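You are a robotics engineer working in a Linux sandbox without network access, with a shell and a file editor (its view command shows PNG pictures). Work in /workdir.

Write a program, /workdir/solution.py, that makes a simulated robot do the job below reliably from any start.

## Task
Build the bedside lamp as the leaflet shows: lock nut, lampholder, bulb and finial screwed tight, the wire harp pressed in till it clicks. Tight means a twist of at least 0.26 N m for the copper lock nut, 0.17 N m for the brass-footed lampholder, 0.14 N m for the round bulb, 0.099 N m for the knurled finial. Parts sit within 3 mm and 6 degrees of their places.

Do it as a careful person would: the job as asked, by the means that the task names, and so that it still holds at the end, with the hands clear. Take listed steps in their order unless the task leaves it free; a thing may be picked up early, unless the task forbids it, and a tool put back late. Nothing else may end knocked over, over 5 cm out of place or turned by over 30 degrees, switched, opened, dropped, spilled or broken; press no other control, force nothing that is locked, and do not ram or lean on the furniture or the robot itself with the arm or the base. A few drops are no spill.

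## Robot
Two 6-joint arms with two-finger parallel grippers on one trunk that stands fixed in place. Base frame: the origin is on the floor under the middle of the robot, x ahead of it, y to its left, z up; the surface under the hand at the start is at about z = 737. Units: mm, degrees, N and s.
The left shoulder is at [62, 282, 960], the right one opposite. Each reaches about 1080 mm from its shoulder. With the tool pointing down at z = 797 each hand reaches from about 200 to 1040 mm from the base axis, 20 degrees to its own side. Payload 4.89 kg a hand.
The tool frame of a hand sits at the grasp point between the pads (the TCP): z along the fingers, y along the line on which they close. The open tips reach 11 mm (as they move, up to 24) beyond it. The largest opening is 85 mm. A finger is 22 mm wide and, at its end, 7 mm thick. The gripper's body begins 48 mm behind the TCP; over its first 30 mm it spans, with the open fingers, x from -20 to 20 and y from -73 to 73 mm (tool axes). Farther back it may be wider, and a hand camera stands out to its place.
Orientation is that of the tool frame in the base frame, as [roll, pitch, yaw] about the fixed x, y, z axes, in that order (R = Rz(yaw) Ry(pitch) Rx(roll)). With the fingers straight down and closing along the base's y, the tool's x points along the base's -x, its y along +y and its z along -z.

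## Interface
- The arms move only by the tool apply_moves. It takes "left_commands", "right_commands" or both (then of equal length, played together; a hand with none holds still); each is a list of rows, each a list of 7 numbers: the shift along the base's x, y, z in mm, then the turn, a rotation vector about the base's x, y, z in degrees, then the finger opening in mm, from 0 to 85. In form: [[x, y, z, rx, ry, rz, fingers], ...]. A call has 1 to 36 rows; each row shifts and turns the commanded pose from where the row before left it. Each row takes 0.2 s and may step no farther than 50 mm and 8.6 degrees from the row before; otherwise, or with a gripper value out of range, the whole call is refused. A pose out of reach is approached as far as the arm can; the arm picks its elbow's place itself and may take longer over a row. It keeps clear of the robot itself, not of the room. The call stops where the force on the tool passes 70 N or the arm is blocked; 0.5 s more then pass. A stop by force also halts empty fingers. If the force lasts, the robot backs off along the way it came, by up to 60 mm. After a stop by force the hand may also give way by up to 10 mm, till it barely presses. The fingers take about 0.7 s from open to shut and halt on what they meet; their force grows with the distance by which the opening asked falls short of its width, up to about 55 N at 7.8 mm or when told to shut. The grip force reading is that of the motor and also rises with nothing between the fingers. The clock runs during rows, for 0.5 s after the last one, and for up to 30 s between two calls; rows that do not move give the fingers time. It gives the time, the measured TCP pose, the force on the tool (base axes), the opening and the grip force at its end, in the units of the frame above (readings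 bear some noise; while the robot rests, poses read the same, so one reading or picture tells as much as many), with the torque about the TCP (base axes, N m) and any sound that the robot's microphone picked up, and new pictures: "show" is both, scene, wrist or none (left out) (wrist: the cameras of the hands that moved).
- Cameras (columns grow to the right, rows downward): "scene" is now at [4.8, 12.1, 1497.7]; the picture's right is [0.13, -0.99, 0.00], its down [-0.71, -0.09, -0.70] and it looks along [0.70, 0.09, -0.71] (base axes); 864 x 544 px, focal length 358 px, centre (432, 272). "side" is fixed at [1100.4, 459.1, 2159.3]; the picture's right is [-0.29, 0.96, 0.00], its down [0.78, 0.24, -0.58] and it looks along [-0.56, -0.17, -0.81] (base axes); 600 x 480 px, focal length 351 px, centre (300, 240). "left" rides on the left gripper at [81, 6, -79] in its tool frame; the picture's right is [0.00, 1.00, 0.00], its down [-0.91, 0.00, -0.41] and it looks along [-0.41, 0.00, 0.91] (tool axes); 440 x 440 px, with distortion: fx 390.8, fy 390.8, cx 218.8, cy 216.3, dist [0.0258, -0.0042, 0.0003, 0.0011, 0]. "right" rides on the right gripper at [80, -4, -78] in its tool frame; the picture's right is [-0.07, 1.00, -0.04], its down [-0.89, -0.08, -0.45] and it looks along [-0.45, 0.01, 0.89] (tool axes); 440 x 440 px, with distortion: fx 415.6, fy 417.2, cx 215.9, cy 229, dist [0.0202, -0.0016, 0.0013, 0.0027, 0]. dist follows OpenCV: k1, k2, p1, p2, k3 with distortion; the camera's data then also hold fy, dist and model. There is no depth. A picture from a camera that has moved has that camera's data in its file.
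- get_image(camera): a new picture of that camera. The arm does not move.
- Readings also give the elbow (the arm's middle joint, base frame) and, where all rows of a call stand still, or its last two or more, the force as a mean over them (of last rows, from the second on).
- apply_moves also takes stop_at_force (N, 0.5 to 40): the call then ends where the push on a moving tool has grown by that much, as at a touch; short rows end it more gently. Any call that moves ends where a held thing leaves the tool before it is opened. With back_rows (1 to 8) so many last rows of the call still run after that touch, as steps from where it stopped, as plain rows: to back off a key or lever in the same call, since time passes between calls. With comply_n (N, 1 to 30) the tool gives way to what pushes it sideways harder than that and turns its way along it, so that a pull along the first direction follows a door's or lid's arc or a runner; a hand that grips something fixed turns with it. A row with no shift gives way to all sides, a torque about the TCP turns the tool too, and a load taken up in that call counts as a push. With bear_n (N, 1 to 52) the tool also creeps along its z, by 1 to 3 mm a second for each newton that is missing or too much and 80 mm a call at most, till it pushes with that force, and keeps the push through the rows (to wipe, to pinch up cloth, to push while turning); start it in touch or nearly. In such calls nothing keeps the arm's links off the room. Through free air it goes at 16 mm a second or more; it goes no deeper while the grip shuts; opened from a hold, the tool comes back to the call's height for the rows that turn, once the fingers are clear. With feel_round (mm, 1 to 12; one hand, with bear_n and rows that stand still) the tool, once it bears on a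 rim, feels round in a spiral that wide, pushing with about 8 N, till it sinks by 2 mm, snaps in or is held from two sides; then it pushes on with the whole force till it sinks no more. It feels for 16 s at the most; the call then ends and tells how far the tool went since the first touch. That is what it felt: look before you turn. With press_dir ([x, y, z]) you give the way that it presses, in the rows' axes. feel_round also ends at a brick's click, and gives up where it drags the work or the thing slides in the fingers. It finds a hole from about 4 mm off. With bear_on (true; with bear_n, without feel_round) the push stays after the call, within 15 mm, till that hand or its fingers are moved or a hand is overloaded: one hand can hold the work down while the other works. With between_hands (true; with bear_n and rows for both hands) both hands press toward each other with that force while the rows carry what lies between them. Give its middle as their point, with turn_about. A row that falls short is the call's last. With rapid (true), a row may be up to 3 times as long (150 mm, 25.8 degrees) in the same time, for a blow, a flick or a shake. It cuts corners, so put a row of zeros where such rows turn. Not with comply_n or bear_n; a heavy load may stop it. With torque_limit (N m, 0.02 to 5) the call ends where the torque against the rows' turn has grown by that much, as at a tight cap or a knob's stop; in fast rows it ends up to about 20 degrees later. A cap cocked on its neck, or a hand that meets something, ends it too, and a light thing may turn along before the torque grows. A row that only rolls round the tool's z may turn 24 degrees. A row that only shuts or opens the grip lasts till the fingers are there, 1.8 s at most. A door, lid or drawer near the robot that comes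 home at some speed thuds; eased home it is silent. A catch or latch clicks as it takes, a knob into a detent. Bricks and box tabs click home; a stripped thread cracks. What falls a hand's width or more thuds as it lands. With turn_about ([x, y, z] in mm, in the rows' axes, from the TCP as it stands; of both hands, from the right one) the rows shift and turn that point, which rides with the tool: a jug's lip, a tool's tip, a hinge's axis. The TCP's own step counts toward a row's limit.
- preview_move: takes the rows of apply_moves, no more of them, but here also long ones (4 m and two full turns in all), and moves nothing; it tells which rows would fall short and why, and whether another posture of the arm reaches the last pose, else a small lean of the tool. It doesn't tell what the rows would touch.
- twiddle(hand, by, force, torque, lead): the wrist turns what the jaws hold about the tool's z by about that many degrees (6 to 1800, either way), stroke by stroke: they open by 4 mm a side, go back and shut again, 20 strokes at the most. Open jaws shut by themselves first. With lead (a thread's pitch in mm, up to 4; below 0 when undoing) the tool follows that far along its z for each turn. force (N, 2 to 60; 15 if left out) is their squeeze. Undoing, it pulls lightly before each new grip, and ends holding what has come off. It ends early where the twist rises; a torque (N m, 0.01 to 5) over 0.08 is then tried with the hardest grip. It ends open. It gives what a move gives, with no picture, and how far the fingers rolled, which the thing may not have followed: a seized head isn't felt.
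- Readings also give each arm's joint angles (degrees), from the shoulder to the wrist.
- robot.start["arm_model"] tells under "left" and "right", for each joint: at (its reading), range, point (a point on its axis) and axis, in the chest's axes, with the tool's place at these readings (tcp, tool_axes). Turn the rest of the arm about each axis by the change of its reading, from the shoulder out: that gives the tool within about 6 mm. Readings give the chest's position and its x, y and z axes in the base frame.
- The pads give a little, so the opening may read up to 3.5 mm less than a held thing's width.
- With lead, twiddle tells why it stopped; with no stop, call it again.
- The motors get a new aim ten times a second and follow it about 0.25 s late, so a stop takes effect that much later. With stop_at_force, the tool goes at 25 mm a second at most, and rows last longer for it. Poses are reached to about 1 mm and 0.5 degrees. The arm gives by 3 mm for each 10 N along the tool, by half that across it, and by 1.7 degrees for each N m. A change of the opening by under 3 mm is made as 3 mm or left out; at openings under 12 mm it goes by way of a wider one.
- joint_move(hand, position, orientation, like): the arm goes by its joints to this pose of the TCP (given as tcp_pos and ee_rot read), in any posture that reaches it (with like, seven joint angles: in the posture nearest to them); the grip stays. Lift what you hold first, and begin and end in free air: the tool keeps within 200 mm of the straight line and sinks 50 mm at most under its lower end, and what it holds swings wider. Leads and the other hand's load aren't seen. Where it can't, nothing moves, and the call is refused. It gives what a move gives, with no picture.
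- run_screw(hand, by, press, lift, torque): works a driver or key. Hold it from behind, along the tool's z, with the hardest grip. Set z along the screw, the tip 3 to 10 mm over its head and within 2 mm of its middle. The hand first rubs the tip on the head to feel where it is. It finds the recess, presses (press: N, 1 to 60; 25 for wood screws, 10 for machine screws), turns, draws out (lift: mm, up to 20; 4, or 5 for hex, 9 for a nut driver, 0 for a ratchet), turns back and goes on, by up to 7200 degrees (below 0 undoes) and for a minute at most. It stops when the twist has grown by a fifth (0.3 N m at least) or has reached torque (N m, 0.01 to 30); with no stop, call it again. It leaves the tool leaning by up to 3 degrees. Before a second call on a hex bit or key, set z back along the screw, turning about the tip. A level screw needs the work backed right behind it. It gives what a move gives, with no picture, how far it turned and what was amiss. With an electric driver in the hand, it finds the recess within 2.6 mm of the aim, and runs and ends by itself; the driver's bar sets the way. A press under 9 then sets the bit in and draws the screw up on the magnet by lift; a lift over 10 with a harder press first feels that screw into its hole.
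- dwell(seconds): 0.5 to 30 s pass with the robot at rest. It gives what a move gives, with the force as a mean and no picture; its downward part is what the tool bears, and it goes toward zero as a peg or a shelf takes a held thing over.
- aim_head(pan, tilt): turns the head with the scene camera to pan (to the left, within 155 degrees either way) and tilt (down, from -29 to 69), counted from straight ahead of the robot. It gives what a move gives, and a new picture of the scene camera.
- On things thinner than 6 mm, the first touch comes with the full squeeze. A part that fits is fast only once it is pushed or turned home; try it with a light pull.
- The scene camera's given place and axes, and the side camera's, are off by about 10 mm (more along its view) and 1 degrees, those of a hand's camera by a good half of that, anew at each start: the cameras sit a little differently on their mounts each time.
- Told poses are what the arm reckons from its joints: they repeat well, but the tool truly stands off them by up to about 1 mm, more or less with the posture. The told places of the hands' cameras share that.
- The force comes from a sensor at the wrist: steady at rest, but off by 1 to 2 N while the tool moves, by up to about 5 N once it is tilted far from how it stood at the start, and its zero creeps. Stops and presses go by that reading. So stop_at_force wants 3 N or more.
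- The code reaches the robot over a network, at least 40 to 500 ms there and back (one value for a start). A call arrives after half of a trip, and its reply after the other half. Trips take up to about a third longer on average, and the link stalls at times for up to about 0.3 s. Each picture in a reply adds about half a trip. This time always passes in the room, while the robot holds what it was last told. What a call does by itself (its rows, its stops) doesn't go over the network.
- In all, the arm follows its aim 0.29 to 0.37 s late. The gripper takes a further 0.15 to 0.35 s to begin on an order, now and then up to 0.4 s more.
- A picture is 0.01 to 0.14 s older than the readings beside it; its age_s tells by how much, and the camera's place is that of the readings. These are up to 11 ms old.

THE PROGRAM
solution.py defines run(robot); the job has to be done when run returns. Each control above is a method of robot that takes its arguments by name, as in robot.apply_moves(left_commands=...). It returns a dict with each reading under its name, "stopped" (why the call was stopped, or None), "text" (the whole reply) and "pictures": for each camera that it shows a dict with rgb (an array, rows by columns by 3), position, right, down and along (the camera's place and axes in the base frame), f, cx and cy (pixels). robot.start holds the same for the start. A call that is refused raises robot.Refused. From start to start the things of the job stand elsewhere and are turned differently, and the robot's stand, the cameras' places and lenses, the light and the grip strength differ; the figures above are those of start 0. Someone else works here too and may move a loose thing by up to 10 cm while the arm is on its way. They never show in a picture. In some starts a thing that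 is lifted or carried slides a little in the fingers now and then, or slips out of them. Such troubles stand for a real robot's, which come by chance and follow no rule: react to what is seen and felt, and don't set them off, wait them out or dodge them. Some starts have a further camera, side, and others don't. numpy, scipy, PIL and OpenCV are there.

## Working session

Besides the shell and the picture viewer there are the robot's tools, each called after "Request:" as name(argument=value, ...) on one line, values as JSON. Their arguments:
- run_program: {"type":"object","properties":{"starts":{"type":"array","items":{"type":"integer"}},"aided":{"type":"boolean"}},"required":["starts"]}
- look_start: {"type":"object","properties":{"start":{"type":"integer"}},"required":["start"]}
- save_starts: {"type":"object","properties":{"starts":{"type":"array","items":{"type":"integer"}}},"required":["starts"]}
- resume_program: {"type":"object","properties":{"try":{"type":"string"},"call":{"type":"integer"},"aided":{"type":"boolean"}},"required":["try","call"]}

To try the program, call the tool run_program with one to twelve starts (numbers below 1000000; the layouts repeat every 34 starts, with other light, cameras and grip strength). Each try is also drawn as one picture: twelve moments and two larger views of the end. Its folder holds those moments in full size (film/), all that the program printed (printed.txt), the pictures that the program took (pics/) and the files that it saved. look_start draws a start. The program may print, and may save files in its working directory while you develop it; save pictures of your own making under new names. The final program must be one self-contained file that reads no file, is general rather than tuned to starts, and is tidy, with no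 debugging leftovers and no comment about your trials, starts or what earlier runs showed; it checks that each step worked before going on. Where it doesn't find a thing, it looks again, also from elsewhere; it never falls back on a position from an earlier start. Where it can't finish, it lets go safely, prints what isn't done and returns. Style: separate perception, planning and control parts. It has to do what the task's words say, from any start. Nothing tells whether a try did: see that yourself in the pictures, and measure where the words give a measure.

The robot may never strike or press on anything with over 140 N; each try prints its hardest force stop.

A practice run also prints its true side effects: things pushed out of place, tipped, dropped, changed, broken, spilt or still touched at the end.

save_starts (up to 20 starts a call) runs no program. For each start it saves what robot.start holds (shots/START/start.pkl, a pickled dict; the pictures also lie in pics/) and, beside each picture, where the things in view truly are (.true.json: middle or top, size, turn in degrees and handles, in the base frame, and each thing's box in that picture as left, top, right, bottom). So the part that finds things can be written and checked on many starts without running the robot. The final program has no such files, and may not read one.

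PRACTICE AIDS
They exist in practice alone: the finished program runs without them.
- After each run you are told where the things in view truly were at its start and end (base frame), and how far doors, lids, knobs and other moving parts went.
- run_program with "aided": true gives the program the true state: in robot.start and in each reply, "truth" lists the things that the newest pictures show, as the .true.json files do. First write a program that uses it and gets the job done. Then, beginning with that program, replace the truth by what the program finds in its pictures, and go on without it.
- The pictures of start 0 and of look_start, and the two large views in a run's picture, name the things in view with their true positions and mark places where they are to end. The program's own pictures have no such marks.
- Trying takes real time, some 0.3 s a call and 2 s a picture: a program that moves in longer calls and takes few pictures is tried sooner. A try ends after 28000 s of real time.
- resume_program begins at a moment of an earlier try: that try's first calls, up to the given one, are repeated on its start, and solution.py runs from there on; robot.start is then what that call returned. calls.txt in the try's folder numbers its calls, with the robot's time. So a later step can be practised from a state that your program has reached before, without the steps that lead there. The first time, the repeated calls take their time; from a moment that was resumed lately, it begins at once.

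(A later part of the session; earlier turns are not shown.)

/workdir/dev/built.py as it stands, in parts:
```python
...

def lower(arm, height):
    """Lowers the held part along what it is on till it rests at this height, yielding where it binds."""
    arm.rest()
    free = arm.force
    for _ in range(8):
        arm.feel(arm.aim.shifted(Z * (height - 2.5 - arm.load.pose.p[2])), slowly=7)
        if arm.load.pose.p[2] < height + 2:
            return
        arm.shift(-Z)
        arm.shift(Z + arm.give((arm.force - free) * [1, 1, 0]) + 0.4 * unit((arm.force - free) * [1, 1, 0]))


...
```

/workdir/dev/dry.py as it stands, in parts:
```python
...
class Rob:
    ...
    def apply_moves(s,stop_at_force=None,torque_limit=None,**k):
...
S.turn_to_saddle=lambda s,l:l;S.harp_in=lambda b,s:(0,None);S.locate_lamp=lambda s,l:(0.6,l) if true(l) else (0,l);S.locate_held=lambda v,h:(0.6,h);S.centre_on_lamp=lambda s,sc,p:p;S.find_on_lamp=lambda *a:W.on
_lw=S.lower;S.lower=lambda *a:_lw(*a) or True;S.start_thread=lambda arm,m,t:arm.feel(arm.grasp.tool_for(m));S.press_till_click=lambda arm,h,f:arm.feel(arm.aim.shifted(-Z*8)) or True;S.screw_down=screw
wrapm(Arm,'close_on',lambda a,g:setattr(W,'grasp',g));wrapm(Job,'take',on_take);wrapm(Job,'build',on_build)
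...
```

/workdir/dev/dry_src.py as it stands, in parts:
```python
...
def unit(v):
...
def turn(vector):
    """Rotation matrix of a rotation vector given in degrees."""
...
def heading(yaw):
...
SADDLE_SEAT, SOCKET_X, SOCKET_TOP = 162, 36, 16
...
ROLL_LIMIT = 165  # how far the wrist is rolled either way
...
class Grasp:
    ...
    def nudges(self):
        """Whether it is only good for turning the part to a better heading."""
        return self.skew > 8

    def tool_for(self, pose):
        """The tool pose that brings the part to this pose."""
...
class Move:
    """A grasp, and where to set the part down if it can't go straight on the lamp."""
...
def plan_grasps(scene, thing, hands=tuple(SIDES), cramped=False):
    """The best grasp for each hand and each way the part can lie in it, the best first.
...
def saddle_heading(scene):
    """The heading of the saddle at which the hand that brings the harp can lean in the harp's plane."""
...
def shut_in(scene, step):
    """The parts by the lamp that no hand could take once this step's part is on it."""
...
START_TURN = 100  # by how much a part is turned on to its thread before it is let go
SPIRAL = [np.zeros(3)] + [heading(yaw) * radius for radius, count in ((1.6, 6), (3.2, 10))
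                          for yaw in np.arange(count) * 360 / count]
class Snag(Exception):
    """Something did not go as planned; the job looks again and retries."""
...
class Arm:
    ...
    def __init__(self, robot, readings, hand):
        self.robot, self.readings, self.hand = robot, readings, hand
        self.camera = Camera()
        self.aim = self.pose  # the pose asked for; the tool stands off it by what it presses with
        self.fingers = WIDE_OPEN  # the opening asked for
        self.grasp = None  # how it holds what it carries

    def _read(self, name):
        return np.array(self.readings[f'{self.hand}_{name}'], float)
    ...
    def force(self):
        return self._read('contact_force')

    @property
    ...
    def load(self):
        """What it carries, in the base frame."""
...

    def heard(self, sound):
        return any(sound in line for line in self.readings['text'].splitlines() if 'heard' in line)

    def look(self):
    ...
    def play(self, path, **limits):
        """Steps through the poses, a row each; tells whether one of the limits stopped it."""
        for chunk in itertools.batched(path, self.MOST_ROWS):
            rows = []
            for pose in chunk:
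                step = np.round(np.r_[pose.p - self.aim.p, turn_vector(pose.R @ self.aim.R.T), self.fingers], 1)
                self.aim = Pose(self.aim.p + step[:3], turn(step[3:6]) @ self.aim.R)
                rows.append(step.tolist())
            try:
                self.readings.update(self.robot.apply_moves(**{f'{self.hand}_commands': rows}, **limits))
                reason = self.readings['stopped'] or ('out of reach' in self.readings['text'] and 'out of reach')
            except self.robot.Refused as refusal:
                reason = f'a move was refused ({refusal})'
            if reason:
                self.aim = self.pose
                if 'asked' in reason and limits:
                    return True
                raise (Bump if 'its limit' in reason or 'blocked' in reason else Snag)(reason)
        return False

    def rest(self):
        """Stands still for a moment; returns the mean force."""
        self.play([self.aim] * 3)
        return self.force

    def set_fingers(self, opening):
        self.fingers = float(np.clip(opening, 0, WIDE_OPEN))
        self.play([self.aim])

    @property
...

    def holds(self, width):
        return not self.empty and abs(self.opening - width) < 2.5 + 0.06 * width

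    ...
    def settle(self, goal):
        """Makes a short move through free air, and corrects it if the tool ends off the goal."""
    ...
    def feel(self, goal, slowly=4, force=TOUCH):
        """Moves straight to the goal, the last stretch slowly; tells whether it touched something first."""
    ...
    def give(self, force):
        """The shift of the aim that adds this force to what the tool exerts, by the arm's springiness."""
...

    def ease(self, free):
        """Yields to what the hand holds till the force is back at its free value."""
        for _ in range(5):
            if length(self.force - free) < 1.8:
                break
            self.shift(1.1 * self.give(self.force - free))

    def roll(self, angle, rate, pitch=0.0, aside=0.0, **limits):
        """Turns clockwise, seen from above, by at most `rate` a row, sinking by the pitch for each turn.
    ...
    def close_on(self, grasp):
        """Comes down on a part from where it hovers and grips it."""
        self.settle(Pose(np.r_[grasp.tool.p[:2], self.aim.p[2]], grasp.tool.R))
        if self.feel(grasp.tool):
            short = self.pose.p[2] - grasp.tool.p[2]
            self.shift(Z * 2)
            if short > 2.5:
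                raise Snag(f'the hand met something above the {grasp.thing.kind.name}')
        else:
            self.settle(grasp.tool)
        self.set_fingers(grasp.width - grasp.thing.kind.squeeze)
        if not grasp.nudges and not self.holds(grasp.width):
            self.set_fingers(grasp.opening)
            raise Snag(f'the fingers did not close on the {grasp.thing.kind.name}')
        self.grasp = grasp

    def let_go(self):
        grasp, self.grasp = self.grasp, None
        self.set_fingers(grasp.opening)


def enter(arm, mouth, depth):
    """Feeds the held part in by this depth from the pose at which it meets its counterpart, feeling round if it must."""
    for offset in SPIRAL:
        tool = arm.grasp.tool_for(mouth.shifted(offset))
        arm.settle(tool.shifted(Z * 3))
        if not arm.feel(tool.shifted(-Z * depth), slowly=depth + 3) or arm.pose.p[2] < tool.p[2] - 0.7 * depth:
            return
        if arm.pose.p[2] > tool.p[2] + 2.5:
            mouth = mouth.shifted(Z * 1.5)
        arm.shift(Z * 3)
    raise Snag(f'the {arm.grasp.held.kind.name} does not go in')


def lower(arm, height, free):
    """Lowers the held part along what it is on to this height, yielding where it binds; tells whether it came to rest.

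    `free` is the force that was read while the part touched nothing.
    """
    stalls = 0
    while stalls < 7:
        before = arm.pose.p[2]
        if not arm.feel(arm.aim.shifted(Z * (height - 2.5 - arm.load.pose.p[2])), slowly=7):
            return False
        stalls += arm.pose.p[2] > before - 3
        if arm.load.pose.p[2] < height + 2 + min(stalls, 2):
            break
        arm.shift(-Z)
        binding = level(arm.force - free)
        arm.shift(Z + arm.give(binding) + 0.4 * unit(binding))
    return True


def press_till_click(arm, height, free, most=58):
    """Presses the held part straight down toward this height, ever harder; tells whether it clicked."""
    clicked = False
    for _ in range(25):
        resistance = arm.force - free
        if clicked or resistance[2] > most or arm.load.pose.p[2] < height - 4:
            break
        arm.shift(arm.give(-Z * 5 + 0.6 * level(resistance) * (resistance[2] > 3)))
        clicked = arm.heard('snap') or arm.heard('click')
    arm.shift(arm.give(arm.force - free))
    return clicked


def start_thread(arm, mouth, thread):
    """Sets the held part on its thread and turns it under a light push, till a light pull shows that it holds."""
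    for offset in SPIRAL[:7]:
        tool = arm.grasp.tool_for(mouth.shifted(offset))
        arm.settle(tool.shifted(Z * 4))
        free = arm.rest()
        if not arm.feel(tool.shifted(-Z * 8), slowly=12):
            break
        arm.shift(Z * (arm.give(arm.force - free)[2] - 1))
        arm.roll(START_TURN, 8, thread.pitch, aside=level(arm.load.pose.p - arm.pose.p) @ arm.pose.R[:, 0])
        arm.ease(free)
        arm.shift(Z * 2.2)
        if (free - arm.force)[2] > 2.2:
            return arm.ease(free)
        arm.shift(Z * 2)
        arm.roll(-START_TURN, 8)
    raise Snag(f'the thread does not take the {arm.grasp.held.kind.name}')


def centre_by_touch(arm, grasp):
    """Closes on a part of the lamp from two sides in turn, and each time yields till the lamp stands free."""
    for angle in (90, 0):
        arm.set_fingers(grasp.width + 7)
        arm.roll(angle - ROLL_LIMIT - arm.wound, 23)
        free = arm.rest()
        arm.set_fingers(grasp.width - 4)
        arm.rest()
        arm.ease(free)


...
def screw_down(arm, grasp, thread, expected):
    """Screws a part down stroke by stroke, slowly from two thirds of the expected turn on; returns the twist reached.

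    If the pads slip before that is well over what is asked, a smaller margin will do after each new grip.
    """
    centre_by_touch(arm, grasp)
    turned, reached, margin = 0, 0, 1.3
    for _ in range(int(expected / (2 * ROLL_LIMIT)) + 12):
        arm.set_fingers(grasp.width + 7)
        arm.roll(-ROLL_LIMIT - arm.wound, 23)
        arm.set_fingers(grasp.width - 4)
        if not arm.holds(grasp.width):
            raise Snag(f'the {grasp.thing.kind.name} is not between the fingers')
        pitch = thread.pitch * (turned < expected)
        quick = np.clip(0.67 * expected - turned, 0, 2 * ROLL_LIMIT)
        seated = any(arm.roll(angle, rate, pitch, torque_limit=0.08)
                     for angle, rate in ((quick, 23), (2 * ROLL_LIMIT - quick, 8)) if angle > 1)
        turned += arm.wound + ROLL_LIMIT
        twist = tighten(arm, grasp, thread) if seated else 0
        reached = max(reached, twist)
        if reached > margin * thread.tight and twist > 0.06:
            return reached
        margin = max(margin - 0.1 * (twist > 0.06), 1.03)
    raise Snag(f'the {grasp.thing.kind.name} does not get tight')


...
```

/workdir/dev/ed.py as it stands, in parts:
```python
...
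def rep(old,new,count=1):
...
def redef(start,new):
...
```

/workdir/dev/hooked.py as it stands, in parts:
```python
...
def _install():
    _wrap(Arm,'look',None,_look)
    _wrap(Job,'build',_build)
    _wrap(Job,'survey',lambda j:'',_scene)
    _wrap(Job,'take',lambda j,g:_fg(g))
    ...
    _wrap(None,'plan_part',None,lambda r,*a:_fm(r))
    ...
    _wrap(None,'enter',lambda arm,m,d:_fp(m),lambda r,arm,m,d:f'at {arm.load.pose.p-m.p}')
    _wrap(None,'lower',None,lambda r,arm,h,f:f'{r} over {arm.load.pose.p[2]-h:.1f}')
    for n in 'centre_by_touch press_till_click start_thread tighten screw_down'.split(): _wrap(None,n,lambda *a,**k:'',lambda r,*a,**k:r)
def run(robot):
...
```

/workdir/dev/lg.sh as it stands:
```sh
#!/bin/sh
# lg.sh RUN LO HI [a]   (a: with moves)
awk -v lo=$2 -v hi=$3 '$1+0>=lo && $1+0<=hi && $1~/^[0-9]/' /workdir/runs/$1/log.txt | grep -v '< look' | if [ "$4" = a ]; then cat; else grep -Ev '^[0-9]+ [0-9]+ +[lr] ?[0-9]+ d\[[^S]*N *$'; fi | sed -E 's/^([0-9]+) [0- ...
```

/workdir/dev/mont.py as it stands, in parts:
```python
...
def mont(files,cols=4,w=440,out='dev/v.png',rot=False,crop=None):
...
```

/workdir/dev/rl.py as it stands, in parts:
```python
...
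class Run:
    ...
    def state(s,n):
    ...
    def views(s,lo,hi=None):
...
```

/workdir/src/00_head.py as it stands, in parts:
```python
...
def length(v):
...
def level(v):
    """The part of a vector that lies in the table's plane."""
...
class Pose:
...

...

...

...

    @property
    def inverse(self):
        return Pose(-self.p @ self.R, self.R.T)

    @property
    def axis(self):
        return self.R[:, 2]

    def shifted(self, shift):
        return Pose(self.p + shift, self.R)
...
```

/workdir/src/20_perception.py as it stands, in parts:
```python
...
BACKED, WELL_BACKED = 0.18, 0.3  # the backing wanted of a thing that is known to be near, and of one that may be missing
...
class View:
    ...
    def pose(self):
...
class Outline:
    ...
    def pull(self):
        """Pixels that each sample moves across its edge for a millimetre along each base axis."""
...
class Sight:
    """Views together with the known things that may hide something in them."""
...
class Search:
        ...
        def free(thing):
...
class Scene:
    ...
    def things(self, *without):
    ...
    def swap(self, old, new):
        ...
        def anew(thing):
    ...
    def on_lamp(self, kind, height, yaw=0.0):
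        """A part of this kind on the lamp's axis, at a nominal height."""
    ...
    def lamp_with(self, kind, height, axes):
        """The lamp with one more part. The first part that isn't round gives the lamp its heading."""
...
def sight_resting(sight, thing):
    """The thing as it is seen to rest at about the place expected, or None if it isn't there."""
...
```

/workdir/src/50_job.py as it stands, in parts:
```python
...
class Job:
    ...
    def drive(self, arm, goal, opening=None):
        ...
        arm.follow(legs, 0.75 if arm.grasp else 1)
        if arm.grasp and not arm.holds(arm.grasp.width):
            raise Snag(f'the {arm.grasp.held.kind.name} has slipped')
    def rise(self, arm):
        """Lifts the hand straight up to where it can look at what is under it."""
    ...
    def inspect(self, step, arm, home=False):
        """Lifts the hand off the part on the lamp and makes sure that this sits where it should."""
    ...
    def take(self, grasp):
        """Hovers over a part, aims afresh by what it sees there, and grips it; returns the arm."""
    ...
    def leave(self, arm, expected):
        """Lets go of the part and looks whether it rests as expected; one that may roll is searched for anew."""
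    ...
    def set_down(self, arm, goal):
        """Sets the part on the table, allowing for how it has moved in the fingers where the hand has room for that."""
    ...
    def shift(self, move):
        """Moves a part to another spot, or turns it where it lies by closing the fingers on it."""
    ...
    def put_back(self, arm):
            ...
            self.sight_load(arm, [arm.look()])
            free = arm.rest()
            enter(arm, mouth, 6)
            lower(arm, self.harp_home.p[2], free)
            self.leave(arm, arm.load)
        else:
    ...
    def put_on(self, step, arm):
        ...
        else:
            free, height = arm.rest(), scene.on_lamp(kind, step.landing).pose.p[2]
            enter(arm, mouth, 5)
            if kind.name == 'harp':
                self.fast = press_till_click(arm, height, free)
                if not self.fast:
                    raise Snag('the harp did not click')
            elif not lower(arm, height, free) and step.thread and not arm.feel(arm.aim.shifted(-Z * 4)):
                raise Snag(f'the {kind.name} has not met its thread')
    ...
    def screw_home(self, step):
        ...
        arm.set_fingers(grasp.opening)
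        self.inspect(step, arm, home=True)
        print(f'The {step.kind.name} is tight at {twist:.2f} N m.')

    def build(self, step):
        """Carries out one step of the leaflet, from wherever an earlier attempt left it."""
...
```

```bash
cd /workdir; W=190 dev/lg.sh 026_start54 436 462 a | cut -c1-190; cat dev/rl.py | head -60
```

```text
436 l 1 d[0 0 0 0 0 -1.5] g0.0 -> [759.7 145.2 964.1] F[-1.4 -0.6 4.5] Tz0.82 w30.8 42.8N 
437 l 3 d[0 0 1.5 0 0 0] g0.0 -> [759.7 145.2 964.1] F[-1.5 -0.5 0.5] Tz0.80 w30.8 43.1N 
437 < tighten 0.67
437 < screw_down 0.67
438 l 1 d[0 0 0 0 0 0] g42.0 -> [759.7 145.2 964.1] F[-1 0 0.5] Tz0.00 w42.4 0.1N 
439 l 7 d[0 0 45 0 0 0] g42.0 -> [760.1 145.4 1008.4] F[-0.6 -0.1 0] Tz0.00 w42.4 0.2N 
440 l 2 d[-0.4 -0.2 0.6 0 0 -1] g42.0 -> [760.1 145.5 1009.5] F[-1.5 -0.4 0.3] Tz0.00 w42.4 0.0N 
441 < find_on_lamp 0.51 over seat -0.8 lampholder mid[760.2 145.9 946.5] tilt0.1 dir31 ERR[0.2 0.9 -0.5] Ttilt0 Tyaw101.0
441 > build =========== bulb
441 < plan_part right bulb tool [881 -76.8 775.7] ax[41.9 -13.2 -36.8] yaw162.5 lean54 cost34 held[-1.4 -38.7 44] goal None
441 > take right bulb tool [881 -76.8 775.7] ax[41.9 -13.2 -36.8] yaw162.5 lean54 cost34 held[-1.4 -38.7 44]
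442 l14 d[-279.7 314.8 81 0 -0.1 -22.6] g42.0 -> [480.1 460 1090.7] F[-1 -0.5 0.1] Tz0.00 w42.4 0.0N 
443 r 1 d[0 0 0 0 0 0] g55.9 -> [479.9 -459.9 1090.1] F[1 -0.5 0.1] Tz-0.01 w56.4 0.1N 
444 r18 d[401 383.2 -269.3 -7.5 -49.2 -17.5] g55.9 -> [880.3 -76.8 820.7] F[-1.1 -0.5 0.8] Tz0.07 w56.4 0.0N 
445 < track bulb backing 0.59 hue 0.72 moved[-0.1 0.1 0] turned[-0.2 -0 0.1]
445 < sight_resting bulb mid[895.3 -92 760.9] tilt69.5 dir103 ERR[-0.7 2 -0.1] Ttilt70 Tyaw-115.0
446 r15 d[0 0.1 -45 0 0 0] g55.9 stop4 -> [880.7 -76.8 775.8] F[-0.5 0.4 1.2] Tz-0.03 w56.4 0.1N 
447 r 1 d[0 0 0 0 0 0] g39.9 -> [880.6 -76.8 775.8] F[-0.1 0 1] Tz0.02 w44.4 22.6N 
448 r 7 d[0 0 45 0 0 0] g39.9 -> [881 -76.9 820.5] F[-0.9 0.2 0.5] Tz-0.02 w44.4 23.3N 
448 > put_on 
449 r25 d[-106.2 169.3 229.6 50.8 47.1 57.1] g39.9 -> [774.7 92.6 1050.2] F[2 -0.8 -0.1] Tz0.16 w44.4 23.3N 
451 r 6 d[-21 81.3 0 0 0 0] g39.9 -> [753.5 173.4 1050.3] F[2.1 -0.7 -0.1] Tz0.17 w44.4 23.4N 
452 < track bulb backing 0.51 hue 0.74 moved[-1 1 1.6] turned[-0.3 -0.6 -0.5]
452 < sight_load bulb mid[749.2 187.1 1028.8] tilt0.8 dir-104 ERR[-0.8 1.1 0.8] Ttilt0 Tyaw-32.0
452 < track foot backing 0.52 hue 0.72 moved[-0.6 0.8 -0.1] turned[0 0 0]
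452 < locate_lamp 0.52 moved[-0.6 0.8 -0.1] foot mid[759.5 146.4 855.9] tilt0.0 dir31 ERR[-0.5 1.4 16.9] Ttilt0 Tyaw176.0
453 r 5 d[10.2 -40.9 -0.5 -0.6 0.7 0.1] g39.9 -> [763.8 132.8 1049.7] F[1.6 -0.1 0.2] Tz0.15 w44.4 23.2N 
454 r 3 d[0 0 0 0 0 0] g39.9 -> [763.8 132.9 1049.7] F[1 -0.1 0.2] Tz0.09 w44.4 23.2N 
454 > enter [759.5 146.4 968.3] ax[0 0 57.3] yaw-103.9
455 r 5 d[0 0 -21.8 0 0 0] g39.9 -> [763.3 133.1 1027.7] F[1.8 -0.7 0.4] Tz0.15 w44.4 23.1N 
456 r 9 d[0 0 -8 0 0 0] g39.9 stop4 -> [763.6 132.8 1020.3] F[1.8 -0.7 0.3] Tz0.15 w44.4 23.1N 
456 < enter at [-0.6 -0.4 -4.7]
457 r 9 d[0 0 -8.4 0 0 0] g39.9 stop4 -> [763.7 132.8 1013.9] F[0.7 -0.6 0.9] Tz0.09 w44.4 23.1N STOP:row 8 (right touch
457 < lower True over -0.5
458 r 1 d[0 0 0 0 0 0] g55.9 -> [763.7 132.9 1013.8] F[0.8 -0.9 0.6] Tz0.05 w56.4 0.1N 
459 r 7 d[0 0 45 0 0 0] g55.9 -> [763.8 133.1 1058.9] F[0.9 -0.2 0.3] Tz0.06 w56.4 0.0N heard: thud
460 < find_on_lamp None
460 > check_lamp 
461 r19 d[-283.7 -592.8 31.1 -52.9 -10.6 -15.8] g55.9 -> [479.8 -459.6 1090.4] F[-0.1 0.2 -0.4] Tz-0.02 w56.4 0.0N 
462 l 1 d[0 0 0 0 0 0] g85.0 -> [480.4 459.8 1090.7] F[-0.6 -0.3 0.7] Tz-0.01 w85.2 0.1N 
"""load a hooked run: R=Run('017_start40'); R.views(lo,hi), R.state(n)"""
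import sys,glob,os,json,time,re
sys.path.insert(0,'/workdir/dev')
from mont import mont
_src=''.join(open(f).read() for f in sorted(glob.glob('/workdir/src/*.py')))+open('/workdir/dev/hooks.py').read()
open(f'/tmp/hk{os.getpid()}.py','w').write(_src);os.replace(f'/tmp/hk{os.getpid()}.py','/workdir/dev/hooked.py')
from hooked import *
import hooked as H
cv2.setNumThreads(1)
np.set_printoptions(suppress=True,precision=2,linewidth=170)
class Run:
    def __init__(s,name):
        s.dir=glob.glob(f'/workdir/runs/{name}')[0];s.name=s.dir.split('/')[-1];s.looks=H._loads(open(s.dir+'/looks.pk','rb').read())
        s.pics=sorted((f for f in glob.glob(s.dir+'/pics/*.png') if '/000_' not in f),key=lambda f:int(f.split('/')[-1].split('_')[0]))
        s.states={int(re.search(r'state(\d+)',f).group(1)):f for f in glob.glob(s.dir+'/state*.pk')}
        s.cams={h:Camera() for h in SIDES}
    def state(s,n):
        job=H._loads(open(s.states[max([k for k in s.states if k<=n] or [min(s.states)])],'rb').read());s.cams={h:a.camera for h,a in job.arms.items()};return job
    def views(s,lo,hi=None):
        V=[]
        for l,f in zip(s.looks,s.pics):
            if lo<=l['n']<=(hi or lo):
                p=json.load(open(f[:-3]+'json'));p['rgb']=cv2.imread(f)[...,::-1]
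                v=View(p,s.cams[l['hand']],l['tool'],l['opening'],l['held'] and l['held'].at(l['tool']@l['held'].pose));v.l=l;v.file=f;V.append(v);H._D.truth=l['truth']
        return V
def overlay(view,things,centre=None,N=400,covers=(),gain=1.5,half=None):
    th=things[0] if things else None;px,d=view.project((th.middle if centre is None else np.array(centre,float))[None]);half=(half or th.reach*1.15)*view.focal[0]/d[0];z=N/2/half
    M=np.array([[-z,0,N/2+z*px[0,0]],[0,-z,N/2+z*px[0,1]]])
    im=cv2.warpAffine(view.rgb,M,(N,N),flags=cv2.INTER_CUBIC);im=np.clip(255*(im/255.)**(1/gain),0,255).astype('u1')
    for t,c in zip(things,itertools.cycle([(255,0,255),(0,255,0),(0,128,255)])):
        for p in Outline(t,view,covers).pixels@M[:,:2].T+M[:,2]:
            u,v=int(round(p[0])),int(round(p[1]))
            if 0<u<N-1 and 0<v<N-1: im[v-1:v+1,u-1:u+1]=c
    return im
def truth(view,name): return [t for t in view.l['truth'] if H._NAMES.get(t['name'])==name]
```

```bash
cd /workdir; ls runs/026_start54 | head -40; cat > dev/t1.py <<'E'
from rl import *
R=Run('026_start54');job=R.state(441)
V=R.views(448,470)
ims=[]
for v in V:
    print(v.l['n'],v.l['hand'],[(t['name'],t['centre'],t.get('tilt')) for t in v.l['truth'] if t['name'] in('round bulb','round lamp foot','brass-footed lampholder')])
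    ims.append(v.rgb)
mont(ims[:4])
E
dev/py dev/t1.py; cat dev/mont.py
```

```text
calls.txt
film
film.png
log.txt
looks.pk
pics
printed.txt
solution.py
state0049_cup.pk
state0052_cup.pk
state0079_barrel.pk
state0114_ring.pk
state0135_ball.pk
state0161_ring.pk
state0181_cone.pk
state0201_sleeve.pk
state0221_saddle.pk
state0241_nut.pk
state0334_lampholder.pk
state0441_bulb.pk
state0468_bulb.pk
state0613_harp.pk
state0649_shade.pk
state0671_finial.pk
state0783_end.pk
450 right [('round lamp foot', [760.0, 145.0, 839.0], 0), ('brass-footed lampholder', [760.0, 145.0, 947.0], 0), ('round bulb', [771.0, 105.0, 1028.0], 0)]
452 right [('round lamp foot', [760.0, 145.0, 839.0], 0), ('brass-footed lampholder', [760.0, 145.0, 947.0], 0), ('round bulb', [750.0, 186.0, 1028.0], 0)]
460 right [('round lamp foot', [762.0, 138.0, 839.0], 0), ('brass-footed lampholder', [762.0, 138.0, 947.0], 0), ('round bulb', [713.0, 433.0, 770.0], 105)]
464 left [('round lamp foot', [762.0, 138.0, 839.0], 0), ('brass-footed lampholder', [762.0, 138.0, 947.0], 0), ('round bulb', [722.0, 432.0, 770.0], 107)]
466 left [('round lamp foot', [762.0, 138.0, 839.0], 0), ('brass-footed lampholder', [762.0, 138.0, 947.0], 0), ('round bulb', [722.0, 432.0, 770.0], 107)]
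468 left [('round lamp foot', [762.0, 138.0, 839.0], 0), ('brass-footed lampholder', [762.0, 138.0, 947.0], 0), ('round bulb', [722.0, 432.0, 770.0], 107)]
import sys,glob
from PIL import Image,ImageDraw
def mont(files,cols=4,w=440,out='dev/v.png',rot=False,crop=None):
    ims=[]
    for f in files:
        im=Image.open(f).convert('RGB') if isinstance(f,str) else Image.fromarray(f)
        if crop: im=im.crop(crop)
        if rot: im=im.rotate(180)
        im=im.resize((w,int(im.height*w/im.width)),Image.LANCZOS)
        if isinstance(f,str): ImageDraw.Draw(im).text((3,3),f.split('/')[-1],fill=(0,255,0))
        ims.append(im)
    h=max(i.height for i in ims)
    W=Image.new('RGB',(w*min(cols,len(ims)),h*((len(ims)+cols-1)//cols)))
    for i,im in enumerate(ims): W.paste(im,(i%cols*w,i//cols*h))
    W.save(out)
if __name__=='__main__':
    mont(sys.argv[3:],int(sys.argv[1]),abs(int(sys.argv[2])),rot=int(sys.argv[2])<0)
```

View /workdir/dev/v.png

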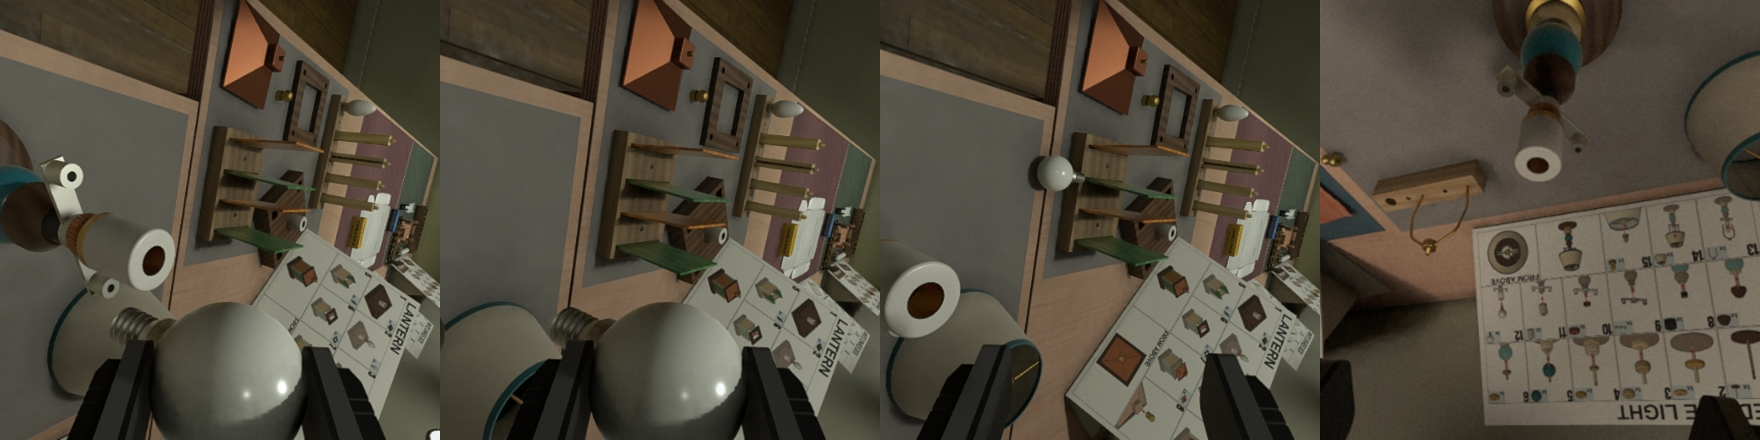

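```bash
cd /workdir; sed -n 456,461p runs/026_start54/calls.txt | cut -c1-300; for r in runs/02[356]_*; do awk '/=========== bulb/{f=1} f&&/< lower/{print FILENAME, prev2; print "   ", prev; print "   ",$0; getline; print "   ",$0; getline; print "   ",$0; exit} {prev2="";prev=$0}' $r/log.txt | cut -c1-140; done 2>/dev/null | grep -v "^runs" | awk '{print}' | cut -c4-130 | grep "stop4\|lower" | paste - - | sed 's/g[0-9.]* stop4//; s/Tz.*N//' | cut -c1-170 | head -40
```

```text
456 1014.2 s apply_moves
457 1016.4 s apply_moves
458 1017.9 s apply_moves
459 1020.3 s apply_moves
460 1020.5 s get_image
461 1025.4 s apply_moves
 516 1235  l 9 d[0 0 -8.2 0 0 0]  -> [693.9 177.2 999.8] F[0.5 0.5 -2.1]  STOP:row 9 (left force o	 516 1235 < lower over 0.8 (0.0s)
 497 1198  r 9 d[0 0 -7.7 0 0 0]  -> [692.3 54.2 993.4] F[-1.6 4 3.4]  	 497 1198 < lower over 0.6 (0.0s)
 890 2018  r 9 d[0 0 -7.6 0 0 0]  -> [674.6 184.9 1010.3] F[1.5 1.1 1.3]  STOP:row 9 (right force 	 890 2018 < lower over 1.1 (0.0s)
 545 1263  r 9 d[0 0 -8.1 0 0 0]  -> [755.2 148.1 1018.2] F[1.1 0.4 0.8]  STOP:row 9 (right force	 545 1263 < lower over -0.1 (0.0s)
 442 927  r 9 d[0 0 -7.1 0 0 0]  -> [663.3 159.2 997.1] F[0.9 -2.2 -1.3]  STOP:row 7 (right force 	 442 927 < lower over 0.7 (0.0s)
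 579 1150  l 9 d[0 0 -7.9 0 0 0]  -> [748.9 257.3 1014.8] F[-2.3 0.8 2.1]  STOP:row 6 (left force 	 579 1150 < lower over 1.7 (0.0s)
 511 1042  r 9 d[0 0 -8.5 0 0 0]  -> [734.6 -79.1 1002.9] F[2.3 0.8 -1.3]  	 511 1042 < lower over -3.0 (0.0s)
 474 921  l 9 d[0 0 -8.8 0 0 0]  -> [657.1 196 1008.4] F[1 0.3 2.9]  	 474 921 < lower over -0.9 (0.0s)
 1024 1626  l 9 d[0 0 -7.3 0 0 0]  -> [733.4 88.3 995.4] F[0.8 -1 0.7]  STOP:row 6 (left force on	 1024 1626 < lower over 1.7 (0.0s)
 508 1168  r 9 d[0 0 -7.7 0 0 0]  -> [705.6 123.8 988] F[-0.6 -2.9 0]  STOP:row 7 (right force on 	 508 1168 < lower over -0.0 (0.0s)
 564 1192  r 9 d[0 0 -7.9 0 0 0]  -> [757.3 144 1016.9] F[0.1 -0.6 0.1]  	 564 1192 < lower over -2.4 (0.0s)
 487 1036  r 9 d[0 0 -7 0 0 0]  -> [663.6 158.3 997.2] F[-0.2 -1.5 -1.1]  STOP:row 7 (right force 	 487 1036 < lower True over 0.6 (0.0s)
 538 1177  l 9 d[0 0 -7.8 0 0 0]  -> [749 256.8 1015.2] F[-3.1 0.8 2]  STOP:row 8 (left force on t	 538 1177 < lower True over 1.6 (0.0s)
 520 1052  l 9 d[0 0 -7.6 0 0 0]  -> [738.1 93.7 994.7] F[-0.9 -2.2 0.4]  STOP:row 6 (left force 	 520 1052 < lower True over 0.8 (0.0s)
 507 1053  r 9 d[0 0 -7.6 0 0 0]  -> [747.7 111.4 1011] F[-1.3 0.2 1.3]  STOP:row 9 (right force o	 507 1053 < lower True over 0.9 (0.0s)
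 457 1016  r 9 d[0 0 -8.4 0 0 0]  -> [763.7 132.8 1013.9] F[0.7 -0.6 0.9]  STOP:row 8 (right force	 457 1016 < lower True over -0.5 (0.0s)
 518 1054  l 9 d[0 0 -7.9 0 0 0]  -> [752.2 139.1 991.7] F[2.2 0.2 1.1]  STOP:row 8 (left force on	 518 1054 < lower True over 0.7 (0.0s)
 533 1103  r 9 d[0 0 -8.1 0 0 0]  -> [669.4 200 1010.6] F[-0.9 2.6 0.5]  STOP:row 6 (right force 	 533 1103 < lower True over 0.4 (0.0s)
 571 1177  l 9 d[0 0 -7.4 0 0 0]  -> [773.2 159.2 996.5] F[-0.9 0.1 -1]  STOP:row 6 (left force on	 571 1177 < lower True over 2.0 (0.0s)
 621 1309  r 9 d[0 0 -7.1 0 0 0]  -> [731.7 123 996.5] F[-1.3 1.4 -0.1]  STOP:row 6 (right force o	 621 1309 < lower True over 1.1 (0.0s)
```

```bash
cd /workdir; cat runs/026_start54/printed.txt | tail -20; cp solution.py /tmp/solution_dev_prev.py; cat > solution.py <<'E'
import numpy as np
def run(robot):
    def show(tag, r):
        print(tag, r['clock'], r['right_tcp_pos'], r['right_contact_force'], r['right_wrist_torque'], r['right_grip_width'], [l for l in r['text'].splitlines() if 'heard' in l])
        t = robot.get_image(camera='right').get('truth') or []
        print('    ', [(x['name'][:10], x['centre'], x.get('tilt'), x.get('yaw')) for x in t if x['name'] in ('round bulb', 'round lamp foot', 'brass-footed lampholder')])
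    show('start', robot.start)
    show('rest', robot.apply_moves(right_commands=[[0]*6+[39.9]]*3))
    show('open', robot.apply_moves(right_commands=[[0]*6+[55.9]]))
    show('rest', robot.apply_moves(right_commands=[[0]*6+[55.9]]*3))
    for k in range(3):
        show('up', robot.apply_moves(right_commands=[[0,0,5,0,0,0,55.9]]*3))
E
```

```text
Snag: the cup is not where it was.
The nut is tight at 0.49 N m.
The lampholder is tight at 0.67 N m.
Snag: the bulb does not sit in its place.
The bulb is tight at 0.63 N m.
The finial is tight at 0.29 N m.
The lamp is built.
calls 783 clock 1682 cpu 165
```

Request:
resume_program(try="026_start54", call=457, aided=true)

```text
start 54: the program ran to its end; ended at 1027 s after 13 calls; force stops 0; side effects: none; picture: runs/027_start54/film.png
truly, at the start (base frame, mm): round lamp foot middle [885.0, 146.0, 839.0], turned 177.0 degrees; brass foot cup middle [727.0, 172.0, 750.0], turned 30.0 degrees; maple barrel middle [876.0, 44.0, 758.0], turned -161.0 degrees; brass ring middle [685.0, -113.0, 748.0], turned -93.0 degrees; glazed ball middle [712.0, 376.0, 766.0], turned -57.0 degrees; brass ring middle [718.0, -29.0, 748.0], turned 83.0 degrees; walnut cone middle [1052.0, -154.0, 757.0], turned -86.0 degrees; black neck sleeve middle [990.0, 70.0, 751.0], turned 157.0 degrees; harp saddle middle [808.0, -125.0, 752.0], turned -60.0 degrees; linen shade middle [934.0, 324.0, 792.0], turned 105.0 degrees; copper lock nut middle [725.0, 241.0, 749.0], turned 53.0 degrees; brass-footed lampholder middle [649.0, 46.0, 759.0], turned -61.0 degrees; round bulb middle [896.0, -94.0, 761.0], turned -115.0 degrees; wire harp middle [945.0, -75.0, 815.0], turned -88.0 degrees; knurled finial middle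 [871.0, -224.0, 752.0], turned -9.0 degrees; lantern pane middle [663.0, 527.0, 811.0], turned -88.0 degrees
truly, at the end (base frame, mm): round lamp foot middle [760.0, 145.0, 839.0], turned 176.0 degrees; brass foot cup middle [760.0, 145.0, 772.0], turned 73.0 degrees; maple barrel middle [760.0, 145.0, 792.0], turned -88.0 degrees; glazed ball middle [760.0, 145.0, 836.0], turned -53.0 degrees; walnut cone middle [760.0, 146.0, 879.0], turned -103.0 degrees; harp saddle middle [760.0, 146.0, 914.0], turned 29.0 degrees; linen shade middle [934.0, 324.0, 792.0], turned 105.0 degrees; copper lock nut middle [760.0, 145.0, 920.0], turned 53.0 degrees; brass-footed lampholder middle [760.0, 145.0, 947.0], turned 101.0 degrees; round bulb middle [758.0, 394.0, 762.0], turned 59.0 degrees; wire harp middle [945.0, -75.0, 815.0], turned -88.0 degrees; knurled finial middle [871.0, -224.0, 752.0], turned -9.0 degrees; lantern pane middle [663.0, 527.0, 811.0], turned -88.0 degrees; copper roof middle [542.0, 526.0, 774.0], turned -92.0 degrees; lantern pane middle [714.0, 528.0, 811.0], turned -88.0 degrees; roof ball middle [568.0, 636.0, 758.0], turned 90.0 degrees
start 1016.4 [763.7, 132.8, 1014.0] [0.7, -0.6, 0.9] [0.04, 0.07, 0.09] 44.4 []
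     [('round lamp', [760.0, 145.0, 839.0], 0, 176.0), ('brass-foot', [760.0, 145.0, 947.0], 0, 101.0), ('round bulb', [760.0, 145.0, 991.0], 0, -32.0)]
rest 1018.1 [763.7, 132.8, 1014.0] [1.0, -0.7, 0.7] [0.03, 0.07, 0.12] 44.4 []
     [('round lamp', [760.0, 145.0, 839.0], 0, 176.0), ('brass-foot', [760.0, 145.0, 947.0], 0, 101.0), ('round bulb', [760.0, 145.0, 991.0], 0, -32.0)]
open 1019.7 [763.6, 132.8, 1014.0] [1.1, -1.2, 0.4] [0.04, 0.07, 0.07] 56.4 []
     [('round lamp', [760.0, 145.0, 839.0], 0, 176.0), ('brass-foot', [760.0, 145.0, 947.0], 0, 101.0), ('round bulb', [760.0, 145.0, 991.0], 0, -32.0)]
rest 1021.4 [763.6, 132.8, 1014.0] [1.0, -1.0, 0.5] [0.0, 0.06, 0.06] 56.4 []
     [('round lamp', [760.0, 145.0, 839.0], 0, 176.0), ('brass-foot', [760.0, 145.0, 947.0], 0, 101.0), ('round bulb', [760.0, 145.0, 991.0], 0, -32.0)]
up 1023.3 [763.5, 132.7, 1029.1] [1.2, -0.7, -0.2] [0.06, 0.1, 0.08] 56.4 []
     [('round lamp', [760.0, 145.0, 839.0], 0, 176.0), ('brass-foot', [760.0, 145.0, 947.0], 0, 101.0), ('round bulb', [759.0, 148.0, 992.0], 5, -29.0)]
up 1025.0 [763.6, 132.4, 1043.9] [1.2, -0.2, -0.4] [0.05, 0.11, 0.1] 56.4 ['heard: thud']
     [('round lamp', [760.0, 145.0, 839.0], 0, 176.0), ('brass-foot', [760.0, 145.0, 947.0], 0, 101.0), ('round bulb', [654.0, 433.0, 773.0], 116, -16.0)]
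up 1026.7 [763.8, 132.2, 1059.3] [1.7, -0.5, 0.3] [-0.02, 0.11, 0.13] 56.4 []
     [('round lamp', [760.0, 145.0, 839.0], 0, 176.0), ('brass-foot', [760.0, 145.0, 947.0], 0, 101.0), ('round bulb', [756.0, 394.0, 762.0], 69, 73.0)]
```

```bash
cd /workdir; cp -r src /tmp/src_bak_0700; cat dev/ed.py; cat > dev/e1.py <<'E'
from ed import *
rep('''        self.grasp = None  # how it holds what it carries
''','''        self.grasp = None  # how it holds what it carries
        self.zero = np.zeros(3)  # what the force read while the tool last touched nothing
''')
rep('''        return self._read('contact_force')
''','''        return self._read('contact_force') - self.zero
''')
redef("    def heard(", '''    @property
    def catch(self):
        """What has been heard of the harp's catch: None, or that it is 'shut' or has come 'open' again."""
        return self.readings.get('catch')

    def listen(self):
        for sound in re.findall(r'snap|click|pop', ' '.join(re.findall(r'heard.*', self.readings['text']))):
            self.readings['catch'] = 'shut' if sound != 'pop' else self.catch and 'open'
''')
rep('''**limits))
                reason =''','''**limits))
                self.listen()
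                reason =''')
redef("    def rest(", '''    def rest(self):
        """Stands still for a moment, for steady readings."""
        self.play([self.aim] * 3)

    def tare(self):
        """Takes the present force as that of a free tool."""
        self.rest()
        self.zero = self._read('contact_force')
''')
redef("    def holds(", '''    def holds(self, grasp):
        return not self.empty and (grasp.nudges or abs(self.opening - grasp.width) < 2.5 + 0.06 * grasp.width)
''')
redef("    def ease(", '''    def ease(self):
        """Yields to what the hand holds till next to no force is left."""
        for _ in range(5):
            if length(self.force) < 1.8:
                break
            self.shift(1.1 * self.give(self.force))
''')
rep("not self.holds(grasp.width)","not self.holds(grasp)")
redef("    def let_go(", '''    def let_go(self):
        """Opens the fingers; if one of them is under the part, draws them back so that the hand is free to rise."""
        grasp, self.grasp = self.grasp, None
        self.set_fingers(grasp.opening)
        slant = abs(self.pose.R[2, 1])
        if slant > 0.25:
            self.settle(self.aim.shifted(-self.pose.axis * 40 * slant))
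''')
rep('''def lower(arm, height, free):
    """Lowers the held part along what it is on to this height, yielding where it binds; tells whether it came to rest.

    `free` is the force that was read while the part touched nothing.
    """
''','''def lower(arm, height):
    """Lowers the held part to this height, yielding where it binds; tells whether it came to rest."""
''')
rep("level(arm.force - free)","level(arm.force)")
redef("def press_till_click(", '''def press_till_click(arm, depth, most=58):
    """Presses straight down, ever harder, till the harp's catch shuts; by this depth and force at the most."""
    lowest = arm.pose.p[2] - depth
    for _ in range(25):
        if arm.catch == 'shut' or arm.force[2] > most or arm.pose.p[2] < lowest:
            break
        arm.shift(arm.give(-Z * 5 + 0.6 * level(arm.force) * (arm.force[2] > 3)))
    arm.shift(arm.give(arm.force))
    if arm.catch != 'shut':
        raise Snag('the harp did not click')


def keep_harp_in(arm):
    """If the harp has popped out under the part that the fingers grip, presses it home again."""
    if arm.catch == 'open' and not arm.empty:
        press_till_click(arm, 8)


def loosen(arm, grasp):
    """Opens the fingers just enough to turn round a part on the lamp."""
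    keep_harp_in(arm)
    arm.set_fingers(grasp.width + 7)
''')
redef("def start_thread(", '''def resists_pull(arm):
    """Whether the held part is fast on the lamp, by a light pull."""
    keep_harp_in(arm)
    arm.ease()
    for _ in range(2):
        arm.shift(Z * 1.3)
        if arm.force[2] < -2.2 or arm.catch == 'open':
            arm.ease()
            keep_harp_in(arm)
            return True
    return False


def start_thread(arm, mouth, thread):
    """Sets the held part on its thread and turns it under a light, straight push, till it holds."""
    for offset in SPIRAL[:7]:
        tool = arm.grasp.tool_for(mouth.shifted(offset))
        arm.settle(tool.shifted(Z * 4))
        arm.tare()
        if not arm.feel(tool.shifted(-Z * 8), slowly=12):
            break
        aside = level(arm.load.pose.p - arm.pose.p) @ arm.pose.R[:, 0]
        for _ in range(4):
            arm.shift(arm.give(arm.force - Z * 3))
            arm.roll(START_TURN / 4, 8, thread.pitch, aside)
        if resists_pull(arm):
            return
        arm.shift(Z * 2)
        arm.roll(-START_TURN, 8)
    raise Snag(f'the thread does not take the {arm.grasp.held.kind.name}')
''')
redef("def centre_by_touch(", '''def centre_by_touch(arm, grasp):
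    """Closes on a part of the lamp from two sides in turn, and each time yields till the lamp stands free."""
    for angle in (90, 0):
        loosen(arm, grasp)
        arm.roll(angle - ROLL_LIMIT - arm.wound, 23)
        arm.tare()
        arm.set_fingers(grasp.width - 4)
        arm.rest()
        arm.ease()
''')
rep('''    arm.set_fingers(grasp.width + 7)
    arm.roll(min(0,''','''    loosen(arm, grasp)
    arm.roll(min(0,''')
rep('''        arm.set_fingers(grasp.width + 7)
        arm.roll(-ROLL_LIMIT''','''        loosen(arm, grasp)
        arm.roll(-ROLL_LIMIT''')
rep("not arm.holds(grasp.width)","not arm.holds(grasp)")
rep('''twist > 0.06:
            return reached''','''twist > 0.06:
            keep_harp_in(arm)
            return reached''')
rep("not arm.holds(arm.grasp.width)","not arm.holds(arm.grasp)")
rep('''            free = arm.rest()
            enter(arm, mouth, 6)
            lower(arm, self.harp_home.p[2], free)
''','''            enter(arm, mouth, 6)
            lower(arm, self.harp_home.p[2])
''')
rep('''            free, height = arm.rest(), scene.on_lamp(kind, step.landing).pose.p[2]
''','''            height = scene.on_lamp(kind, step.landing).pose.p[2]
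''')
rep('''                self.fast = press_till_click(arm, height, free)
                if not self.fast:
                    raise Snag('the harp did not click')
            elif not lower(arm, height, free)''','''                press_till_click(arm, arm.load.pose.p[2] - height + 4)
                self.fast = True
            elif not lower(arm, height)''')
rep('''feeling round if it must."""
''','''feeling round if it must."""
    arm.tare()
''')
rep('''        self.inspect(step, arm, home=True)
''','''        self.inspect(step, arm, home=True)
        if arm.catch == 'open':
            raise Snag('the harp has popped out')
''')
E
dev/py dev/e1.py; sed -n 1,30p src/00_head.py; grep -n "pop\|start_thread\|=== finial" runs/026_start47/log.txt | head
```

```text
import glob
def rep(old,new,count=1):
    hits=[f for f in sorted(glob.glob('/workdir/src/*.py'))+['/workdir/dev/hooks.py'] if old in open(f).read()]
    n=sum(open(f).read().count(old) for f in hits)
    if n!=count and count: print('!!! found',n,'times:',old[:90]); return
    for f in hits: s=open(f).read(); open(f,'w').write(s.replace(old,new))
def redef(start,new):
    "replace the def/class block that begins with this text"
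    hits=[f for f in sorted(glob.glob('/workdir/src/*.py')) if '\n'+start in open(f).read()]
    if len(hits)!=1 or open(hits[0]).read().count('\n'+start)!=1: print('!!! block',len(hits),start); return
    L=open(hits[0]).read().split('\n');i=next(k for k,l in enumerate(L) if l.startswith(start));ind=len(start)-len(start.lstrip());j=i+1
    while j<len(L) and (not L[j].strip() or len(L[j])-len(L[j].lstrip())>ind): j+=1
    if new:
        while not L[j-1].strip(): j-=1
    L[i:j]=new.strip('\n').split('\n') if new else []
    open(hits[0],'w').write('\n'.join(L))
"""Builds the bedside lamp with a two-armed robot.

Sections: geometry, models (parts, hand, arm), perception, planning, control and the job.
Units are mm, degrees, N and N m; poses are in the robot's base frame unless said otherwise.
"""
import copy
import heapq
import itertools
from collections import Counter
from dataclasses import dataclass, field, replace
from functools import cached_property, lru_cache, partial

import cv2
import numpy as np
from scipy.ndimage import median_filter
from scipy.optimize import least_squares
from scipy.spatial.distance import cdist
from scipy.spatial.transform import Rotation

# ======================================================================================
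# Geometry
# ======================================================================================

X, Y, Z = np.eye(3)


def first(pair):
    return pair[0]


614:388 866 > start_thread 
624:397 881 < start_thread None (0.1s)
908:604 1249 > build =========== finial
969:640 1324 > start_thread 
974:645 1334  l13 d[-0.2 -0.1 -0.3 0 0 -100] g11.5 -> [668.3 160.2 1045.8] F[0.1 -0.7 3.1] Tz0.00 w16.4 35.7N heard: pop
1036:706 1444 !!SNAG in start_thread the thread does not take the finial
```

```bash
cd /workdir; cat > dev/e1.py <<'E'
from ed import *
rep("import itertools\nfrom coll","import itertools\nimport re\nfrom coll")
rep('''        return self.readings.get('catch')

''','''        return self.readings.get('catch')

    @catch.setter
    def catch(self, state):
        self.readings['catch'] = state

''')
rep("self.readings['catch'] = 'shut' if","self.catch = 'shut' if")
rep('''    lowest = arm.pose.p[2] - depth
''','''    arm.catch, lowest = 'open', arm.pose.p[2] - depth
''')
rep('''        """What has been heard of the harp's catch: None, or that it is 'shut' or has come 'open' again."""''',
'''        """Whether the harp's catch was last heard to be 'shut' or 'open'; None before it is first pressed."""''')
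rep('''            self.catch = 'shut' if sound != 'pop' else self.catch and 'open\'''','''            self.catch = self.catch and ('open' if sound == 'pop' else 'shut')''')
# nudges
rep('''    settled = thing if thing.rolled''','''    if skew > MOST_SKEW:
        squared = unit(level(squared)) * length(level(end - start)) + Z * (end - start)[2]
    settled = thing if thing.rolled''')
rep("return self.skew > 8","return self.skew > MOST_SKEW")
rep("46 if askew and not side else 8)","78 if askew and not side else MOST_SKEW)")
rep('''ROLL_LIMIT = 165''','''MOST_SKEW = 8  # of the fingers to a part that is to lie in them as planned
ROLL_LIMIT = 165''')
rep('''"""Whether it is only good for turning the part to a better heading."""''','''"""Whether it is only good for getting the part out of a corner, as it may turn it or fail to hold it."""''')
rep('''    if grasps and grasps[0].nudges:
        return Move(grasps[0])
    for hand in dict''','''    for hand in dict''')
rep('''                    if suits(after, part):
                        return Move(grasp, goal)
    return None''','''                    if grasp.nudges or suits(after, part):
                        return Move(grasp, goal)
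    return None''')
redef("    def leave(", '''    def leave(self, arm, expected):
        """Lets go of the part and looks whether it rests as expected; one that may have turned is searched for anew."""
        scene, unsure = self.scene, expected.rolled or arm.grasp.nudges
        self.last_seen = expected.middle
        arm.let_go()
        self.rise(arm)
        if not unsure:
            scene.swap(None, sight_resting(Sight([arm.look()], scene.things()), expected))
''')
redef("    def shift(self, move", '''    def shift(self, move):
        """Moves a part to another spot, unless the closing fingers only turn it where it lies."""
        arm = self.take(move.grasp)
        if arm.empty:
            self.leave(arm, arm.load)
        else:
            self.rise(arm)
            self.set_down(arm, move.goal)
''')
rep("if move and not move.goal and not move.grasp.nudges:","if move and not move.goal:")
rep('''        if backing > BACKED:
            arm.grasp = replace''','''        if backing > BACKED and not arm.grasp.nudges:
            arm.grasp = replace''')
redef("def shut_in(", '''def shut_in(scene, step):
    """The parts that a hand could hardly take any more once this step's part is on the lamp."""
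    def cut_off(thing):
        grasps = plan_grasps(after, thing)
        if length(level(thing.middle - scene.lamp.pose.p)) < 190:
            return sum(not grasp.nudges for grasp in grasps) < 3
        return not grasps and plan_grasps(scene, thing)

    if step.seat < SADDLE_SEAT:
        return []
    after = copy.copy(scene)
    axes = scene.lamp.pose.R if scene.lamp.kind.period else turn(Z * saddle_heading(scene))
    after.lamp, after.loose = scene.lamp_with(step.kind, step.seat, axes), []
    return [thing for thing in scene.loose if thing.kind.name not in (step.kind.name, 'harp') and cut_off(thing)]
''')
rep("lambda r,arm,h,f:f'{r} over","lambda r,arm,h:f'{r} over")
rep("'centre_by_touch press_till_click","'resists_pull centre_by_touch press_till_click")
E
dev/py dev/e1.py; sed -i 's/S.press_till_click=lambda arm,h,f:/S.press_till_click=lambda arm,h:/' dev/dry.py; python3 dev/build.py plain | grep -v "unused local"; ls runs/026_start48/*finial*; W=170 dev/lg.sh 026_start48 640 900 | grep "plan_part\|take\|SNAG\|build" | head -12
```

```text
unused: {'Step'}
long lines: [522, 1051, 1103, 1216, 1824, 1875, 2083, 2276, 2732]
runs/026_start48/state0658_finial.pk
runs/026_start48/state0684_finial.pk
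runs/026_start48/state0727_finial.pk
runs/026_start48/state0750_finial.pk
runs/026_start48/state0756_finial.pk
runs/026_start48/state0801_finial.pk
runs/026_start48/state0807_finial.pk
runs/026_start48/state0813_finial.pk
runs/026_start48/state0857_finial.pk
658 > build =========== finial
658 < plan_part right finial tool [966.6 27.9 770.5] ax[14.6 24.7 -49.6] yaw-120.6 lean134 cost60 held[7 0 16] goal None
658 > take right finial tool [966.6 27.9 770.5] ax[14.6 24.7 -49.6] yaw-120.6 lean134 cost60 held[7 0 16]
668 < plan_part right finial tool [962.9 28.6 770.4] ax[21.4 19 -49.6] yaw-138.3 lean138 cost40 held[6.8 -0 13.3] goal None
668 > take right finial tool [962.9 28.6 770.4] ax[21.4 19 -49.6] yaw-138.3 lean138 cost40 held[6.8 -0 13.3]
676 < plan_part right finial tool [959.6 31.1 770.7] ax[21.5 19 -49.6] yaw-138.5 lean135 cost18 held[5 0 11.9] goal [670.1 -138.4 754.6] ax[51.5 20.3 -14.8] yaw117.4
676 > take right finial tool [959.6 31.1 770.7] ax[21.5 19 -49.6] yaw-138.5 lean135 cost18 held[5 0 11.9]
684 !!SNAG in take the fingers did not close on the finial
684 > build =========== finial
684 < plan_part right finial tool [957.7 32.5 770.7] ax[24.3 15.2 -49.6] yaw32.0 lean135 cost31 held[-5 0 11.9] goal [694.7 -131 754.6] ax[-54.1 -11.5 -14.9] yaw-72.0
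684 > take right finial tool [957.7 32.5 770.7] ax[24.3 15.2 -49.6] yaw32.0 lean135 cost31 held[-5 0 11.9]
687 !!SNAG in take the finial is not where it was
```

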